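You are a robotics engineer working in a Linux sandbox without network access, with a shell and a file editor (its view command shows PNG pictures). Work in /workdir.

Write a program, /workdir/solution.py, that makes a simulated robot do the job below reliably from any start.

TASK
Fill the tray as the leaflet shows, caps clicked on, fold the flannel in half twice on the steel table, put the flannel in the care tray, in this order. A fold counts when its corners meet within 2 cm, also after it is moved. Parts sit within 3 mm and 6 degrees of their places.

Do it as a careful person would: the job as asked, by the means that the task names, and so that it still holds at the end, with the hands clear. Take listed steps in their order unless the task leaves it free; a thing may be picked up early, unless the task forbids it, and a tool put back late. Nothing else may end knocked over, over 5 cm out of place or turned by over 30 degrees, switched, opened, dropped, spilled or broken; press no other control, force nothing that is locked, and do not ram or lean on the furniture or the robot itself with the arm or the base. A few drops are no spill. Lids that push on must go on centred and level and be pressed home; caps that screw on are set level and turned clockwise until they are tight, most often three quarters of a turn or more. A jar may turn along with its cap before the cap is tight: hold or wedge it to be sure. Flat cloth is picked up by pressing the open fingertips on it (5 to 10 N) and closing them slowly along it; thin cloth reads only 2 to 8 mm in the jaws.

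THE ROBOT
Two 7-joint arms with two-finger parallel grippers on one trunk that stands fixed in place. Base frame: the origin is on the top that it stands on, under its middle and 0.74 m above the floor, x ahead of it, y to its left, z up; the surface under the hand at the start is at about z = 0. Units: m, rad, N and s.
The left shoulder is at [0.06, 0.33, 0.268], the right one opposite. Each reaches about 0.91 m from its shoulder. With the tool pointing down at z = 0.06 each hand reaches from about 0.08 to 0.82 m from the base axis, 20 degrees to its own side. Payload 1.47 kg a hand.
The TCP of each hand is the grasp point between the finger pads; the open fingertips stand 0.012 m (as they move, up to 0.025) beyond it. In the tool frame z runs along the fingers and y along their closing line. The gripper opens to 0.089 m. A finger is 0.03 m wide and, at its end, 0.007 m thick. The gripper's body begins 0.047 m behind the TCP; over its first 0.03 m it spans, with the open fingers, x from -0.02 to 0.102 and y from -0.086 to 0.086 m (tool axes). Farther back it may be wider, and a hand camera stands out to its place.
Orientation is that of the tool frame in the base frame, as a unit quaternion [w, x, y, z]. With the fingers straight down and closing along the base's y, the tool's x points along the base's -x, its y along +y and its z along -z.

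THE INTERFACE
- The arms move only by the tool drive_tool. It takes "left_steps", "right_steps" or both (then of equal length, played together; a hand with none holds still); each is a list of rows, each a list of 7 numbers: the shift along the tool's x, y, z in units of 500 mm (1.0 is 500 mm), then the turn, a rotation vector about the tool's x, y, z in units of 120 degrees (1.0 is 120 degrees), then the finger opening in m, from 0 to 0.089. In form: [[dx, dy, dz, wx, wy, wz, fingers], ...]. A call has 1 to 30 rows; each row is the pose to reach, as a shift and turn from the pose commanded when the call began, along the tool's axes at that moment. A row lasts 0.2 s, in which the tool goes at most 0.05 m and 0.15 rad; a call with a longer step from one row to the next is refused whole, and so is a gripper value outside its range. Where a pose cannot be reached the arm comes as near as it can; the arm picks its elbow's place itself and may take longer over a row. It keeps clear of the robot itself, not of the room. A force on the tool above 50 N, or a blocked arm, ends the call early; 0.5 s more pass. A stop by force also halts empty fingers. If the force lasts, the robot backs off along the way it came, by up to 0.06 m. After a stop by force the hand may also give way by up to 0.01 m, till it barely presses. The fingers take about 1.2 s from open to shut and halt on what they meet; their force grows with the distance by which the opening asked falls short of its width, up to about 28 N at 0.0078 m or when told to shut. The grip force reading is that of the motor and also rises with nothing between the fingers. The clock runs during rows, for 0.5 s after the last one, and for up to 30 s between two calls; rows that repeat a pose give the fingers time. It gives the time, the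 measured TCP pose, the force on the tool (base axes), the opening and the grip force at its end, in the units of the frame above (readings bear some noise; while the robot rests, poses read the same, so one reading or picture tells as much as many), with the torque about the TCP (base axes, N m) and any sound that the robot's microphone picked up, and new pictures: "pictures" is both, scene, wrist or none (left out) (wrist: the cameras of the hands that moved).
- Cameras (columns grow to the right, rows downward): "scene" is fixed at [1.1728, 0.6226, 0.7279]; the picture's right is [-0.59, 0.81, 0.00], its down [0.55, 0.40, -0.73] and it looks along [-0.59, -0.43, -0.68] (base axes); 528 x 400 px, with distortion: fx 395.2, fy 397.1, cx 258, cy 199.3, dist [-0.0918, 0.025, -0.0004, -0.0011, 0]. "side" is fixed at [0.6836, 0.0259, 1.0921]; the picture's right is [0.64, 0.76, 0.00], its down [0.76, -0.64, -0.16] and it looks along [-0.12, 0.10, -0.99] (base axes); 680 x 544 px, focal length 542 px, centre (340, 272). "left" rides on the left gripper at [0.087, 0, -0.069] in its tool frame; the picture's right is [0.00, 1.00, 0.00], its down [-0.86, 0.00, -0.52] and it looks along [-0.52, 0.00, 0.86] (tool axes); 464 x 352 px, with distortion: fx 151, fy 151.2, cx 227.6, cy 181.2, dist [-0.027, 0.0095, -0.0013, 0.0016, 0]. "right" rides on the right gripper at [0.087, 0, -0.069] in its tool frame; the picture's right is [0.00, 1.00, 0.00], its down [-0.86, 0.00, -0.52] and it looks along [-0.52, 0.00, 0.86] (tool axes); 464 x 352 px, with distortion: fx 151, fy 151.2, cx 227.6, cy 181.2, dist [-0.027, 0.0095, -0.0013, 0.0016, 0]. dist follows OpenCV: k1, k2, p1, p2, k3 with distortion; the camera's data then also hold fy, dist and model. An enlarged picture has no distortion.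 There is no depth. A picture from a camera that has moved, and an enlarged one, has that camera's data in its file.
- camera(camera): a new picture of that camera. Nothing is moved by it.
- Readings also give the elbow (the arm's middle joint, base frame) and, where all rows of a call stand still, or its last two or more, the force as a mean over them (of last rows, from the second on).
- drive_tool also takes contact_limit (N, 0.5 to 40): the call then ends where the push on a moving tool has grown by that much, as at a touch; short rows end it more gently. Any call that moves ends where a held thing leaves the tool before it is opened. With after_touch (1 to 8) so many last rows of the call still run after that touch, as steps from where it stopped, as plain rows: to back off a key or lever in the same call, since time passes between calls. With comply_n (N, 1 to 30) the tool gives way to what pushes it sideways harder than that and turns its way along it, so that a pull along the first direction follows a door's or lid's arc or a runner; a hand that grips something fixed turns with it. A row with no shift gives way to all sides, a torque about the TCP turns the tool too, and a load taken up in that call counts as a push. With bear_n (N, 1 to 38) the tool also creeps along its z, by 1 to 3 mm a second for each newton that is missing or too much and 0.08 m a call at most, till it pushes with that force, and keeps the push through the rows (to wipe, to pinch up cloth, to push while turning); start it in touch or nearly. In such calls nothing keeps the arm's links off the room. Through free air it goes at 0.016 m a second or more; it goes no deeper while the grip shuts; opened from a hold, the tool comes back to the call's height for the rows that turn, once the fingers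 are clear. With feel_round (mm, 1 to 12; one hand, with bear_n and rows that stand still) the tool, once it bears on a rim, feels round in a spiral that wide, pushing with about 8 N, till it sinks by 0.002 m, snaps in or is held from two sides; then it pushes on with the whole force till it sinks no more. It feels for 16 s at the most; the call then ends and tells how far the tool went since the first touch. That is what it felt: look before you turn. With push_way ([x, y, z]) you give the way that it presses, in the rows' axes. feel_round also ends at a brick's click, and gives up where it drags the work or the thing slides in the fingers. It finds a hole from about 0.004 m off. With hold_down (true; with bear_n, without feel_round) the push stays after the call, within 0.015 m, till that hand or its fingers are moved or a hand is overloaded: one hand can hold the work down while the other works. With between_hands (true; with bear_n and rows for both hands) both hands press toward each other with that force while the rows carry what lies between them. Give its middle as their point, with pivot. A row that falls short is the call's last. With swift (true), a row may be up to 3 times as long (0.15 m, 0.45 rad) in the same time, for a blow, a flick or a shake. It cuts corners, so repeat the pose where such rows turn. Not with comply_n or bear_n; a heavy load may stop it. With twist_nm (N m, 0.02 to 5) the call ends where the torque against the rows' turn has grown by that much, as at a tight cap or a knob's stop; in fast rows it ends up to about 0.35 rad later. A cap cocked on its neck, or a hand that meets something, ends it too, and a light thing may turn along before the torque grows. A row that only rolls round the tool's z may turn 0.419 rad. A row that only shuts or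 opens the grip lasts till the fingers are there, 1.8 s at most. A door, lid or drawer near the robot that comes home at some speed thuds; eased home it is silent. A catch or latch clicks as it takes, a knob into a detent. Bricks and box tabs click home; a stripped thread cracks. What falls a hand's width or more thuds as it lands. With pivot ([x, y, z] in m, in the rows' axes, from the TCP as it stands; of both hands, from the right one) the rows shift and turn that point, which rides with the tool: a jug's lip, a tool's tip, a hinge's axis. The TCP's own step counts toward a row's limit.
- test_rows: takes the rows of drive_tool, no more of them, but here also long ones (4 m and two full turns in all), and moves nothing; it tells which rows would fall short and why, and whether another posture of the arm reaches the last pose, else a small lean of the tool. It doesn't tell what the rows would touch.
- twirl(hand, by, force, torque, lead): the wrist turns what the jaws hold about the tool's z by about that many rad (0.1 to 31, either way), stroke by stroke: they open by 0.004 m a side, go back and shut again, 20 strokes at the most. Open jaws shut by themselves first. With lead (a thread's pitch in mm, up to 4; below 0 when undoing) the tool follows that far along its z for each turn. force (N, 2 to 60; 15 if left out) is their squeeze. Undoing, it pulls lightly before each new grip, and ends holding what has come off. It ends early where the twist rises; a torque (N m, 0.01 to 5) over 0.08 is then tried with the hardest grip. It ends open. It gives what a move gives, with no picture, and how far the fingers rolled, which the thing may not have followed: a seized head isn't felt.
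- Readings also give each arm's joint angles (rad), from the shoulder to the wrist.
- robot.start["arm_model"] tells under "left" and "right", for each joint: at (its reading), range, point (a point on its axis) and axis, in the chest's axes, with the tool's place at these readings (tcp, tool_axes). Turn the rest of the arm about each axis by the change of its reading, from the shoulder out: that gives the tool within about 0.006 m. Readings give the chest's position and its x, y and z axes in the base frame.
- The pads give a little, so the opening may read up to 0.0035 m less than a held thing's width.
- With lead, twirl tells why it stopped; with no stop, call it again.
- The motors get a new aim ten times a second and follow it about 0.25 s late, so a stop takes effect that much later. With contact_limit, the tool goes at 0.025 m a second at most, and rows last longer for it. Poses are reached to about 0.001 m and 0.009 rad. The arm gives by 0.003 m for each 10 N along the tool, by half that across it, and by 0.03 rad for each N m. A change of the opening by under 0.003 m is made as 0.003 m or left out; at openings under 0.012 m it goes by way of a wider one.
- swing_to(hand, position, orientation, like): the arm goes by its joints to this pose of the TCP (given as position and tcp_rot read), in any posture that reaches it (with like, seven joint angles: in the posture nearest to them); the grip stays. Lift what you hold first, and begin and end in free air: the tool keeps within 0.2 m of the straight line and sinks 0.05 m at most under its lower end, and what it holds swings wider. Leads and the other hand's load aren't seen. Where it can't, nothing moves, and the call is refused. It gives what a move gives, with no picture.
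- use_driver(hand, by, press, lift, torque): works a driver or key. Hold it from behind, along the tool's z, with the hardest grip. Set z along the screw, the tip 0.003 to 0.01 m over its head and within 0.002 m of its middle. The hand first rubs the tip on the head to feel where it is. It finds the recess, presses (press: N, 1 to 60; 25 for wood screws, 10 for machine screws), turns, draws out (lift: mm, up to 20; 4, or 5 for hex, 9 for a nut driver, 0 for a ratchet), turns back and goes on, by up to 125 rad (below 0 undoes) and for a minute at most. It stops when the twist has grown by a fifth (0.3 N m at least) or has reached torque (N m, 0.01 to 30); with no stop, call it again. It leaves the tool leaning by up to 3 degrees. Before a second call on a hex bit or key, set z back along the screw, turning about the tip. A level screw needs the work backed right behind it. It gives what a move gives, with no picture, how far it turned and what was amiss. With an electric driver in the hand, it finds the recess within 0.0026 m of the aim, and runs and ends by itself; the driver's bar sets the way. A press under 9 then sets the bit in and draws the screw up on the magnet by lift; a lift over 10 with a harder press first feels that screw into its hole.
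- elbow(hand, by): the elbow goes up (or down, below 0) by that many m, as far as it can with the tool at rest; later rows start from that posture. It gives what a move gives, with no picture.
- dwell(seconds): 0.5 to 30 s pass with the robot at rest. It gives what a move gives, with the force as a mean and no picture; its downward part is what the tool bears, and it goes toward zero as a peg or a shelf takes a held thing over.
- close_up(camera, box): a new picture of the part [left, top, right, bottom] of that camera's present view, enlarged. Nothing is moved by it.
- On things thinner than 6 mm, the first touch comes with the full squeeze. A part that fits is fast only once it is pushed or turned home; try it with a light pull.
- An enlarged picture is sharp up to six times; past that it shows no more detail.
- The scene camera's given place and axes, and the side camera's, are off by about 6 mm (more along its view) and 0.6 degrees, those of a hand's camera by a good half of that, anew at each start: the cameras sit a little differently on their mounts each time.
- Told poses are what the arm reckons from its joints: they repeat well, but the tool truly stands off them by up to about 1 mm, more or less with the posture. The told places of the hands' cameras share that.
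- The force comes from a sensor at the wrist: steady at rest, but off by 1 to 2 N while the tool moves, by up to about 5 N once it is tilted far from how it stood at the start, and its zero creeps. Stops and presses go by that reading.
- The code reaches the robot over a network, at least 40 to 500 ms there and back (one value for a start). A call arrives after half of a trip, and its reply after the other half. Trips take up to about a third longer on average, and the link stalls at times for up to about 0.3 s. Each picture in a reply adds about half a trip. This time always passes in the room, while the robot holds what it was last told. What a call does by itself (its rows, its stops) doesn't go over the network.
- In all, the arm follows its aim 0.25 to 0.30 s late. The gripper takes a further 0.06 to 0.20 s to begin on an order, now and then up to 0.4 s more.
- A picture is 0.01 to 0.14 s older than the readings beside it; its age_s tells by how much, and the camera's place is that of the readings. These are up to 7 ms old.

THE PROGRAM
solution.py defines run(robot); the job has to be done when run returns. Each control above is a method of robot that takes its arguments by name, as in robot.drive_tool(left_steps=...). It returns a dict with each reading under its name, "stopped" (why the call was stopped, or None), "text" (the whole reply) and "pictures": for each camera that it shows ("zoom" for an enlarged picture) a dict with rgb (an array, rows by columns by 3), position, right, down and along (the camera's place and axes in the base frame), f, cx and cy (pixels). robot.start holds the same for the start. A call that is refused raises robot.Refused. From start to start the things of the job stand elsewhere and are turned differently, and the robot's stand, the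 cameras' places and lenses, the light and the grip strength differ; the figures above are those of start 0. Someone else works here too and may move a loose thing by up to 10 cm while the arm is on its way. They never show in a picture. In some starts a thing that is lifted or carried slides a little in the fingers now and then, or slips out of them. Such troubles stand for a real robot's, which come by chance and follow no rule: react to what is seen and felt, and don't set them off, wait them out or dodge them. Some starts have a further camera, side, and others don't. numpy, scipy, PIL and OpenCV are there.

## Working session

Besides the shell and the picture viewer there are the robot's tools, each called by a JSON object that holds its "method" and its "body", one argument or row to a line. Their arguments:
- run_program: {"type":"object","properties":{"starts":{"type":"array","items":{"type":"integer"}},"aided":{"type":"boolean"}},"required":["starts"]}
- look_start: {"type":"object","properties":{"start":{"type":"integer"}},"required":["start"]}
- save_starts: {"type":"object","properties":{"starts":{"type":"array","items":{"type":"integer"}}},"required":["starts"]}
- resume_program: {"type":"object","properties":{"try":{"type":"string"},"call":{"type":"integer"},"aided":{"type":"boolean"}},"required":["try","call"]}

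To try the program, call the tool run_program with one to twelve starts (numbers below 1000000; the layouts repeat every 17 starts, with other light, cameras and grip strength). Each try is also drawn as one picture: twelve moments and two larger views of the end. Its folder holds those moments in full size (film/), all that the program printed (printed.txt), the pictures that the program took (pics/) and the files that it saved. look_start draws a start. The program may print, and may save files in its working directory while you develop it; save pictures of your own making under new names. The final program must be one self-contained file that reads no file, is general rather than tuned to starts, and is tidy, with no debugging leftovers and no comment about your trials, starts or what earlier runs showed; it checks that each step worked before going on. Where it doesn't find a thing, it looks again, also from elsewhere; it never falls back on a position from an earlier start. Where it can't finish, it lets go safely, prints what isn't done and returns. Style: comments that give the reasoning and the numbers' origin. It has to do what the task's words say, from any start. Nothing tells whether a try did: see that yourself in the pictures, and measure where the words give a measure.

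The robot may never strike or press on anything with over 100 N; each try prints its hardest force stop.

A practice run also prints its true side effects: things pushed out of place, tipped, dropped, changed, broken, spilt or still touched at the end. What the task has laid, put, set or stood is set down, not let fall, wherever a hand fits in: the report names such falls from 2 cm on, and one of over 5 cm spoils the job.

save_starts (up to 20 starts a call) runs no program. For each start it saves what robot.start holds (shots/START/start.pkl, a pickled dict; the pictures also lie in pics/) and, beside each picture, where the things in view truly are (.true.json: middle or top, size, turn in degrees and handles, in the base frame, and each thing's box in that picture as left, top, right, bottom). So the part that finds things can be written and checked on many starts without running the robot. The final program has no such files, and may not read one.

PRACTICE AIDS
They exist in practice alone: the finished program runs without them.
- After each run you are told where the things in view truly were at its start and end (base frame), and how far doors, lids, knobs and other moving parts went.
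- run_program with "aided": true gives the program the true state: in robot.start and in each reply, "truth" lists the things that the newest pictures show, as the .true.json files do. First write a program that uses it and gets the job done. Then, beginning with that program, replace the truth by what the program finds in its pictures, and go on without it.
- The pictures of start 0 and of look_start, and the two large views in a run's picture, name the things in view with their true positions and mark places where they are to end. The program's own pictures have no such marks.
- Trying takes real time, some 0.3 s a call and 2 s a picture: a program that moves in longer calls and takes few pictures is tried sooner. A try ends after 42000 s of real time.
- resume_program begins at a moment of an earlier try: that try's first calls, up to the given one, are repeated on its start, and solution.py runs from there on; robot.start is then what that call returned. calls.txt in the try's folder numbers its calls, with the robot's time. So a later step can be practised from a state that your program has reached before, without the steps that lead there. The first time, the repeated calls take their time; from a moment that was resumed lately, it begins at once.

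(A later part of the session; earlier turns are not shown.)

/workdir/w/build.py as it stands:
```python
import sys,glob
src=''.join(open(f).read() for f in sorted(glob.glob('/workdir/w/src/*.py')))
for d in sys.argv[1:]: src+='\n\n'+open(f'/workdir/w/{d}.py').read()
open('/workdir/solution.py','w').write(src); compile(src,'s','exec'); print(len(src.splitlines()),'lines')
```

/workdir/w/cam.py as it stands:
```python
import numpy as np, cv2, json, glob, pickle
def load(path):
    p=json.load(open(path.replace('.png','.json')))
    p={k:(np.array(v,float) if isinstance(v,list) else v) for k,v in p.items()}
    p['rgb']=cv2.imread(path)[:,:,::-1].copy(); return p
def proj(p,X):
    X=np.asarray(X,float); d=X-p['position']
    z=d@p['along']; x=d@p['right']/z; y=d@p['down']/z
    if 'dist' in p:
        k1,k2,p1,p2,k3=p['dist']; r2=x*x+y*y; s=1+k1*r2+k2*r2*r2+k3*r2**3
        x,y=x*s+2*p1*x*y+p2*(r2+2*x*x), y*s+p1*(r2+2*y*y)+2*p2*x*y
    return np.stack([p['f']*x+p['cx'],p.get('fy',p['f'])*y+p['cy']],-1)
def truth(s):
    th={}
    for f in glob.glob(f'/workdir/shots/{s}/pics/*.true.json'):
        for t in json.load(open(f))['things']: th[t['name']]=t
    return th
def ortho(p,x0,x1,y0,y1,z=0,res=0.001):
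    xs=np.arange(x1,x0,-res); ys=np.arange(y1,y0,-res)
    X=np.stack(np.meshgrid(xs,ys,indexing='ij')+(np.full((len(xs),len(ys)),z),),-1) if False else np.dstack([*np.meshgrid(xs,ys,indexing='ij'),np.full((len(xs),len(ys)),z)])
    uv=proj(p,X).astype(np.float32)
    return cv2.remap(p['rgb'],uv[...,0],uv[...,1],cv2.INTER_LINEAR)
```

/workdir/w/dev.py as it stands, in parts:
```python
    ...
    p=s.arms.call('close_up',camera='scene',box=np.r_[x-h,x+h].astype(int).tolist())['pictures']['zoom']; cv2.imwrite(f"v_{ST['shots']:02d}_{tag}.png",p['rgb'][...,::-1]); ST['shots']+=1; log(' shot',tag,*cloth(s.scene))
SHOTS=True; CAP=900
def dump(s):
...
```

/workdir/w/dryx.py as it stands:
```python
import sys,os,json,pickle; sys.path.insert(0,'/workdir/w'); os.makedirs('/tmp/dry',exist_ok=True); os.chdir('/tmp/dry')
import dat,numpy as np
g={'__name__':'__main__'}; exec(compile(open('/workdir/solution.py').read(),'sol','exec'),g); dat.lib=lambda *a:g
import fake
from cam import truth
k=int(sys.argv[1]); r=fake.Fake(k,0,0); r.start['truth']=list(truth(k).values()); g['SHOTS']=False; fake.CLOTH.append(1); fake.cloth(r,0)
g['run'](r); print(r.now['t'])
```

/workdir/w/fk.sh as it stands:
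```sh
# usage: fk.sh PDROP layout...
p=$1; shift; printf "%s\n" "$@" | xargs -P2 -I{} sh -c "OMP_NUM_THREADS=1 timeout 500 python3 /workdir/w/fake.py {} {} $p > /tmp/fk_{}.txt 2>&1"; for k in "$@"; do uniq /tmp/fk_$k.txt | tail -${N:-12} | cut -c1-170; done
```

```bash
cd /workdir/w; cut -c1-250 fake.py
```

```text
"offline tray world: kinematics, crude contact, painter renderer"
import sys,pickle,os,time; sys.path.insert(0,'/workdir/w'); import numpy as np, cv2
from scipy.spatial.transform import Rotation as Rot
from cam import truth,proj
from dat import lib,NAME
G=lib(); globals().update({k:G[k] for k in 'Part Tray Leaflet Scene UP SIZES SQUARE TRAY_HALF BAY_HALF BAY_Y DECK_Z SEAT_Z FLOOR_Z at_height circle replace hand_points tip_length unit way'.split()})
RGB=dict(red=(170,35,30),orange=(230,110,30),yellow=(220,185,40),blue=(35,75,180),white=(225,222,215))
CLOTH=[]
class Fake:
    class Refused(Exception): pass
    def __init__(s,k,seed=0,pdrop=0):
        s.start=pickle.load(open(f'/workdir/shots/{k}/start.pkl','rb')); T=__import__('plan').full(k); s.now=dict(s.start); s.rng=np.random.default_rng(seed); s.pdrop=pdrop; s.n=0
        s.w=Scene(); s.w.tray=Tray(np.array(T['care tray']['centre'][:2]),np.radians(T['care tray']['yaw'])); L=T['leaflet']; y=np.radians(L['yaw'])
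        s.w.leaflet=Leaflet(np.array(L['centre'][:2])-.0965*way(y+np.pi/2),y); s.edge=np.array(T['steel table']['top'][:2])@way(np.radians(135))-.375
        s.parts={}
        for (c,kd),n in NAME.items():
            p=np.array(T[n]['centre'][:2]) if n in T else np.array([.8,.1]); s.parts[f'{c} {kd}']=Part(c,kd,at_height(p,0))
        if os.environ.get('FARP'):
            n,d=os.environ['FARP'].split(':'); p=s.parts[n]; sh=np.array([.06,.33]); s.parts[n]=replace(p,base=at_height(sh+float(d)*way(np.radians(float(os.environ.get('AZ',5)))),0))
        s.heap=np.array(T['flannel']['own_corners']); m=s.heap.mean(0); s.heap=np.r_[s.heap,circle(m*[1,1,0],.07)[0]]; s.held=None; s.snapped=set(); s.mount=s.rng.normal(0,.003,3); s.moved=False; s.drops=0; s.warned=0
    def fk(s,h,q):
        m=s.start['arm_model'][h]; R=np.eye(3); t=np.array([0,0,.268]); P=[];A=[]
        for p,a,d in zip(np.array(m['point']),np.array(m['axis']),np.asarray(q)-m['at']):
            P.append(R@p+t); A.append(R@a); Q=cv2.Rodrigues(a/np.linalg.norm(a)*d)[0]; t=t+R@(p-Q@p); R=R@Q
        return R@m['tcp']+t, R@np.array(m['tool_axes']).T, np.array(P), np.array(A)
    def R(s,h): return Rot.from_quat(np.roll(s.now[h+'_tcp_rot'],-1)).as_matrix()
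    def floor(s,p):
        seat=s.w.seat(p); off=np.linalg.norm((p.base-seat.base)[:2])
        if p.upright and off<.0013: return seat.base[2]
        if p.upright and off<.012: return DECK_Z if p.kind=='bottle' else SEAT_Z+SIZES[p.colour][1]
        return s.w.ground(p.middle[:2])
    def low(s,p): return min(p.base[2],p.top[2])-p.radius*np.sqrt(max(0,1-p.axis[2]**2))*(not p.upright)
    def settle(s,n,axis=None):
        p=s.parts[n]; a=p.axis if axis is None else axis; a=UP*np.sign(a[2]) if abs(a[2])>.9 else unit(a*[1,1,0]); f=s.floor(p)
        if axis is None and s.low(p)-f>.02: print('   FALL',n,round(s.low(p)-f,3))
        xy=s.w.seat(p).base[:2] if f==s.w.seat(p).base[2] else p.middle[:2]
        s.parts[n]=replace(p,axis=a,base=at_height(xy,f+(p.height/2 if a[2] else p.radius))-p.height/2*a); s.held=None
    def place(s,p,R):
        if s.held: n,b,a=s.held; s.parts[n]=replace(s.parts[n],base=p+R@b,axis=R@a)
    def touch(s,p,R,w):
        if s.held and s.low(s.parts[s.held[0]])<s.floor(s.parts[s.held[0]]): return 'held'
        H=p+hand_points(w)@R.T
        if H[:,2].min()<-.0005: return 'table'
        if s.w.tray.distance(H).min()<-.002: return 'tray'
        for n,q in s.parts.items():
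            if (not s.held or n!=s.held[0]) and np.linalg.norm(q.middle-p)<.2 and q.distance(H).min()<-.0015 and (q.holds(H).any() or q.kind=='cap'): return n
    def drive_tool(s,**kw):
        stop=None; heard=''
        for h in('left','right'):
            rows=kw.get(h+'_steps')
            if not rows: continue
            assert len(rows)<=30; p0=np.array(s.now[h+'_position']); R0=s.R(h); q=np.array(s.now[h+'_joint angles']); pp,Rp=p0,R0; w=s.now[h+'_width']; n=len(rows)
            for r in rows:
                r=np.array(r); p=p0+R0@r[:3]*.5; R=R0@Rot.from_rotvec(r[3:6]*np.radians(120)).as_matrix(); assert np.linalg.norm(p-pp)<.0501 and Rot.from_matrix(R@Rp.T).magnitude()<.151 and 0<=r[6]<=.089,(r,p-pp)
                if h=='left':
                    if s.held and r[6]>w+.002: s.settle(s.held[0])
                    if not s.held and r[6]<w:
                        for nm,t in s.parts.items():
                            c=(np.linspace(t.base,t.top,15)-p)@R; k=(abs(c[:,0])<.017)&(abs(c[:,1])<w/2)&(c[:,2]<.025+(t.radius if not t.upright else 0))&(c[:,2]>-.01)
                            if k.any() and r[6]<2*t.radius<w: s.held=(nm,(t.base-p)@R*[1,0,1]+s.rng.normal(0,.0007,3)*[1,0,1],unit(t.axis@R*[1,0,1]))
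                    w=2*s.parts[s.held[0]].radius-.001 if s.held else r[6]
                    if not s.held and kw.get('contact_limit')==8:
                        for nm,t in s.parts.items():
                            if np.linalg.norm((t.middle-pp-.025*R[:,2])[:2])<.012 and t.distance(pp+.025*R[:,2])<.005: s.parts[nm]=t.moved((p-pp)*[1,1,0])
                    if 'feel_round' in kw and s.held:
                        t=s.parts[s.held[0]]; d=(s.w.seat(t).base-t.base)*[1,1,0]
                        if np.linalg.norm(d)<.005: p=p0=p+d
                    for f in np.linspace(0,1,int(np.linalg.norm(p-pp)/.0005)+2)[1:] if 'contact_limit' in kw else [1]:
                        x=pp+f*(p-pp); s.place(x,R); t=s.touch(x,R,w)
                        if t and 'contact_limit' in kw and (p-pp)[2]<-1e-5:
                            stop='touch'; p=x
                            if 'cap' in t and kw['contact_limit']>25 and t not in s.snapped: heard='snap'; s.snapped.add(t)
                            elif t!='held' and 'cap' not in t: print('   touched',t)
                            break
                        elif t and (p-pp)[2]<=1e-5 and kw.get('contact_limit')!=8 and np.linalg.norm(p-pp)>1e-4: print('   BUMP',t,round(s.now['t']))
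                    if s.held and p[2]>.085 and s.rng.random()<s.pdrop and s.drops<3:
                        nm=s.held[0]; t=s.parts[nm]; s.drops+=1
                        for _ in range(99):
                            xy=t.middle[:2]+s.rng.normal(0,.03+_*.002,2); ring=circle(at_height(xy,.02),t.height/2+.003 if t.kind=='bottle' else t.radius+.004)[0]
                            if s.w.tray.distance(ring).min()>0 and xy@way(np.radians(135))>s.edge+.04 and s.w.leaflet.distance(ring).min()>.02 and min(o.distance(ring).min() for m,o in s.parts.items() if m!=nm)>0: break
                        s.parts[nm]=replace(t,base=at_height(xy,.1)); a=at_height(way(s.rng.uniform(0,7)),0) if t.kind=='bottle' or s.rng.random()<.4 else UP*s.rng.choice([-1,1])
                        s.settle(nm,a); heard='thud'; w=r[6]; print('   DROP',nm,s.parts[nm].middle.round(3),a.round(1))
                else: w=r[6]
                if r[6]==0 and CLOTH: w=.012
                pp,Rp=p,R
                for _ in range(2):
                    x,Rc,P,A=s.fk(h,q); J=np.vstack([np.cross(A,x-P).T,A.T]); q=q+J.T@np.linalg.solve(J@J.T+1e-4*np.eye(6),np.r_[p-x,Rot.from_matrix(R@Rc.T).as_rotvec()])
                if (np.abs(q[[0,1,2,4,6]])>[3.05,2.03,3.05,3.05,3.05]).any() or q[3]<.1 or q[5]<.1 or P[3][2]<.14: 
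                    if s.now['t']>s.warned: print('   LIMIT',h,q.round(1),round(s.now['t']),p0.round(2),p.round(2),R[:,2].round(1),[f.name for f in __import__('traceback').extract_stack()][-7:-2]); s.warned=s.now['t']+5
                if stop: break
            s.now.update({h+'_position':p.tolist(),h+'_tcp_rot':np.roll(Rot.from_matrix(R).as_quat(),1).tolist(),h+'_width':w,h+'_joint angles':q.tolist()})
        s.now['t']+=.2*n+.7; s.now['stopped']=stop; return dict(s.now,heard=heard,text='')
    def swing_to(s,hand,position,orientation,like): s.now[hand+'_joint angles']=like; s.now['t']+=2; s.now['stopped']=None; return dict(s.now)
    def pic(s,h):
        R=s.R(h); c=dict(s.start['pictures'][h]); c.update(position=s.now[h+'_position']+R@np.array([.087,0,-.069]),right=R[:,1],down=R@np.array([-.8557,0,-.5174]),along=R@np.array([-.5174,0,.8557])); return c
    def render(s,c):
        t=dict(c,position=c['position']+s.R('left')@s.mount); eye=t['position']; im=np.zeros((704,928,3),np.uint8); im[:]=(130,115,90); tr=s.w.tray
        def poly(P,col,hull=False):
            P=np.array(P)
            if not hull: P=np.concatenate([np.linspace(a,b,40) for a,b in zip(P,np.roll(P,-1,0))])
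            z=(P-eye)@t['along']; P=P+np.maximum(.25*np.linalg.norm(P-eye,axis=1)-z,0)[:,None]*t['along']; uv=(np.clip(proj(t,P)*2+.5,-2e4,2e4)*16).astype(np.int32)
            cv2.fillPoly(im,[cv2.convexHull(uv) if hull else uv],tuple(map(float,col)),cv2.LINE_8,4)
        poly(G['Frame'](s.edge*way(np.radians(135)),np.radians(45)).to_base([[-.3,0,0],[1.1,0,0],[1.1,.75,0],[-.3,.75,0]]),(110,112,115))
        poly(s.w.leaflet.face(SQUARE[:,0]*.21,(SQUARE[:,1]>0)*.297),(215,200,175))
        box=lambda h,y,z:tr.to_base(at_height(SQUARE*h+[0,y],z)); poly(np.r_[box(TRAY_HALF,0,0),box(TRAY_HALF,0,DECK_Z)],(30,45,28),True); poly(box(TRAY_HALF,0,DECK_Z),(75,100,65)); poly(box(BAY_HALF,BAY_Y,DECK_Z),(45,65,40))
        for cl,z in SIZES.items(): poly(circle(tr.socket(cl),z[0]+.0041)[0],RGB[cl],True); poly(circle(tr.socket(cl),z[0]+.0008)[0],(20,28,18),True)
        segs=[]; poly(s.heap,(45,135,130),True)
        for p in s.parts.values():
            rims=p.rims.copy(); rims[0,0]=p.radius
            if p.upright and p.kind=='bottle' and np.linalg.norm((p.base-s.w.seat(p).base)[:2])<.003: rims[:,1]=np.maximum(rims[:,1],DECK_Z-p.base[2])
            L=[]
            for i,((r0,z0),(r1,z1)) in enumerate(zip(rims,rims[1:])):
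                white=p.kind=='bottle' and (z0>=SIZES[p.colour][3]-.0004 or (i==1 and p.colour!='white')); col=np.array(RGB['white' if white else p.colour])*(.72 if abs(r0-r1)<.0005 else 1)
                L.append((np.r_[circle(p.base+z0*p.axis,r0,p.axis)[0],circle(p.base+z1*p.axis,r1,p.axis)[0]],col,(z0+z1)/2))
            e=(eye-p.base)@p.axis; L.sort(key=lambda l:-abs(l[2]-e))
            if e>p.height: L.append((circle(p.top,rims[-1,0],p.axis)[0],RGB[p.colour] if p.kind=='cap' else (190,190,185),0))
            if e<0: L.append((circle(p.base,p.radius,p.axis)[0],RGB[p.colour],0)); L+=[(circle(p.base,p.rims[0,0],p.axis)[0],np.array(RGB[p.colour])*.65,0)]*(p.kind=='cap')
            segs.append((np.linalg.norm(p.middle-eye),L))
        for _,L in sorted(segs,key=lambda x:-x[0]):
            for P,col,_ in L: poly(P,col,True)
        im=cv2.GaussianBlur(cv2.resize(im,(464,352),interpolation=cv2.INTER_AREA).astype(np.float32),(0,0),.7)+s.rng.normal(0,2,(352,464,3)); s.n+=1; s.now['t']+=.3
        c['rgb']=np.clip(im,0,255).astype(np.uint8); s.last=c['rgb']; return c
    def camera(s,camera): return dict(text='',pictures={camera:s.render(s.pic(camera))})
    def close_up(s,camera,box):
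        c=s.pic(camera); k=464/(box[2]-box[0]); c.pop('dist'); c.pop('fy'); c.update(f=c['f']*k,cx=(c['cx']-box[0])*k,cy=(c['cy']-box[1])*k); return dict(text='',pictures={'zoom':s.render(c)})
def trace(r):
    F=G['Filler']; ch=F.check_hold
    def check(s,*a):
        h0=s.carried(); v=ch(s,*a); h=s.carried(); t=r.parts[str(h)]; r.ims.append(r.last)
        print(round(r.now['t']),h,'before',(h0.base-t.base)*1e3,'after',(h.base-t.base)*1e3,np.degrees(h.axis-t.axis),'tray',(s.scene.tray.socket(h.colour)-r.w.tray.socket(h.colour))[:2]*1e3); return v
    r.ims=[]; S=G['Scout']; rec=S.recognise; sd=F.set_down
    def recog(s,part,views,reach,*a,**k):
        o=rec(s,part,views,reach,*a,**k); part=part[0]; t=r.parts[str(part)]
        if r.drops and (o is None or len(views)>1): print('  rec',len(views),part,'true',t.axis.round(1),'guess',part.axis.round(1),(part.middle-t.middle)*1e3,'->',o and (o.axis.round(1),(o.middle-t.middle)*1e3)); r.ims.append(r.last)
        return o
    def setd(s): sd(s); print('  set down, pitch',np.degrees(s.arms.pose('left')[4]).round())
    ch_=F.choose
    def choose(s,part,*a,**k):
        st=ch_(s,part,*a,**k)
        if st.room<-.003:
            H=st.position+hand_points(st.opening)@G['tool_axes'](st.yaw,st.pitch).T; print('  room',np.degrees([st.yaw,st.pitch]),st.room,'z',H[:,2].min(),'tray',s.scene.tray.distance(H).min(),'leaf',s.scene.leaflet.distance(H).min(),{str(o):o.distan
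        return st
    so=S.sort_out
    def sort(s,v):
        so(s,v)
        for n,t in r.parts.items():
            if n not in map(str,s.scene.placed) and (n not in s.scene.loose or np.linalg.norm(s.scene.loose[n].middle-t.middle)>.02): print('  sort: missed',n,t.middle.round(2),n in s.scene.loose,[round(float(q),2) for q,o in s.options if str(o)==n a
    S.sort_out=sort; F.choose=choose; S.recognise=recog; F.set_down=setd
def cloth(r,skip):
    F=G['Folder']; fs=F.fold_and_stow
    def after(name,lo,hi):
        f=getattr(F,name)
        def g(s,sh,*a):
            o=f(s,sh,*a); s.covered=[]; print(name,o,round(r.now['t']),s.scene.table.to_own(s.site().xy).round(2),np.round(r.now['left_joint angles'],1),np.round(r.now['right_joint angles'],1))
            r.heap=s.site().to_base(at_height(np.where(SQUARE>0,hi,lo),.008)) if lo else r.w.tray.to_base(at_height(SQUARE*.075+[0,.03],.014))
            return o
        setattr(F,name,g)
    after('spread',[-.15,-.17],[.15,.13]); after('peel',[-.1,-.17],[.1,.13]); after('first_fold',[-.15,-.175],[.15,-.025]); after('second_fold',[-.17,-.175],[-.02,-.025]); after('stow',None,None)
    def run(s): CLOTH.append(1); fs(s)
    F.fold_and_stow=run; ps=F.plan_stow; gp=F.gap; gaps=[]
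    def gap(s,p): gaps.append(gp(s,p)); return gaps[-1]
    F.gap=gap; hv=F.hover
    def hover(s,*a): print('   gaps',np.round(np.array(gaps[-4:])*1e3),[round(np.degrees(p.yaw-s.scene.table.yaw)) for p in a[0].values()]); gaps.clear(); hv(s,*a)
    F.hover=hover
    def plan(s,*a): o=ps(s,*a); o and len(gaps)>3 and r.now['left_position'][2]<.14 and print('   stow yaws',np.degrees(np.array([o[0].yaw,o[2].yaw])-s.scene.table.yaw).round()); return o
    F.plan_stow=plan
    def fill(s):
        s.scene.placed=list(G['PARTS']); s.scene.loose={}; r.parts={n:r.w.seat(p) for n,p in r.parts.items()}
    if skip: G['Filler'].fill=fill
if __name__=='__main__':
    r=Fake(int(sys.argv[1]),int(sys.argv[2]),float(sys.argv[3])); t=time.time(); len(sys.argv)>4 and trace(r); cloth(r,float(sys.argv[3])<0); G['run'](r); len(sys.argv)>4 and __import__('dat').sheet(r.ims[:12],4,'/workdir/w/m1.png',.8); cv2.imwrite('
    print('END',sys.argv[1:],'robot s',round(r.now['t']),'pics',r.n,'real',round(time.time()-t),'off',[n for n,p in r.parts.items() if np.linalg.norm(p.base-r.w.seat(p).base)>.002],'snapped',len(r.snapped))
```

```bash
cd /workdir/w; sed -i 's/s.covered=\[\]/s.covered=None/' fake.py; N=2 timeout 400 bash fk.sh -1 3 8 13 5 2>&1 | cut -c1-170; sed -i 's/SHOTS=True; CAP=900/SHOTS=True; CAP=860/' dev.py; python3 build.py dev; timeout 100 python3 dryx.py 699 2>&1 | tail -2
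```

```text
Done: the tray is filled and the folded flannel lies in it.
END ['3', '3', '-1'] robot s 218 pics 37 real 18 off [] snapped 0
Done: the tray is filled and the folded flannel lies in it.
END ['8', '8', '-1'] robot s 218 pics 37 real 17 off [] snapped 0
Done: the tray is filled and the folded flannel lies in it.
END ['13', '13', '-1'] robot s 220 pics 38 real 18 off [] snapped 0
Done: the tray is filled and the folded flannel lies in it.
END ['5', '5', '-1'] robot s 220 pics 37 real 18 off [] snapped 0
2208 lines
Done: the tray is filled and the folded flannel lies in it.
521.4000000000002
```

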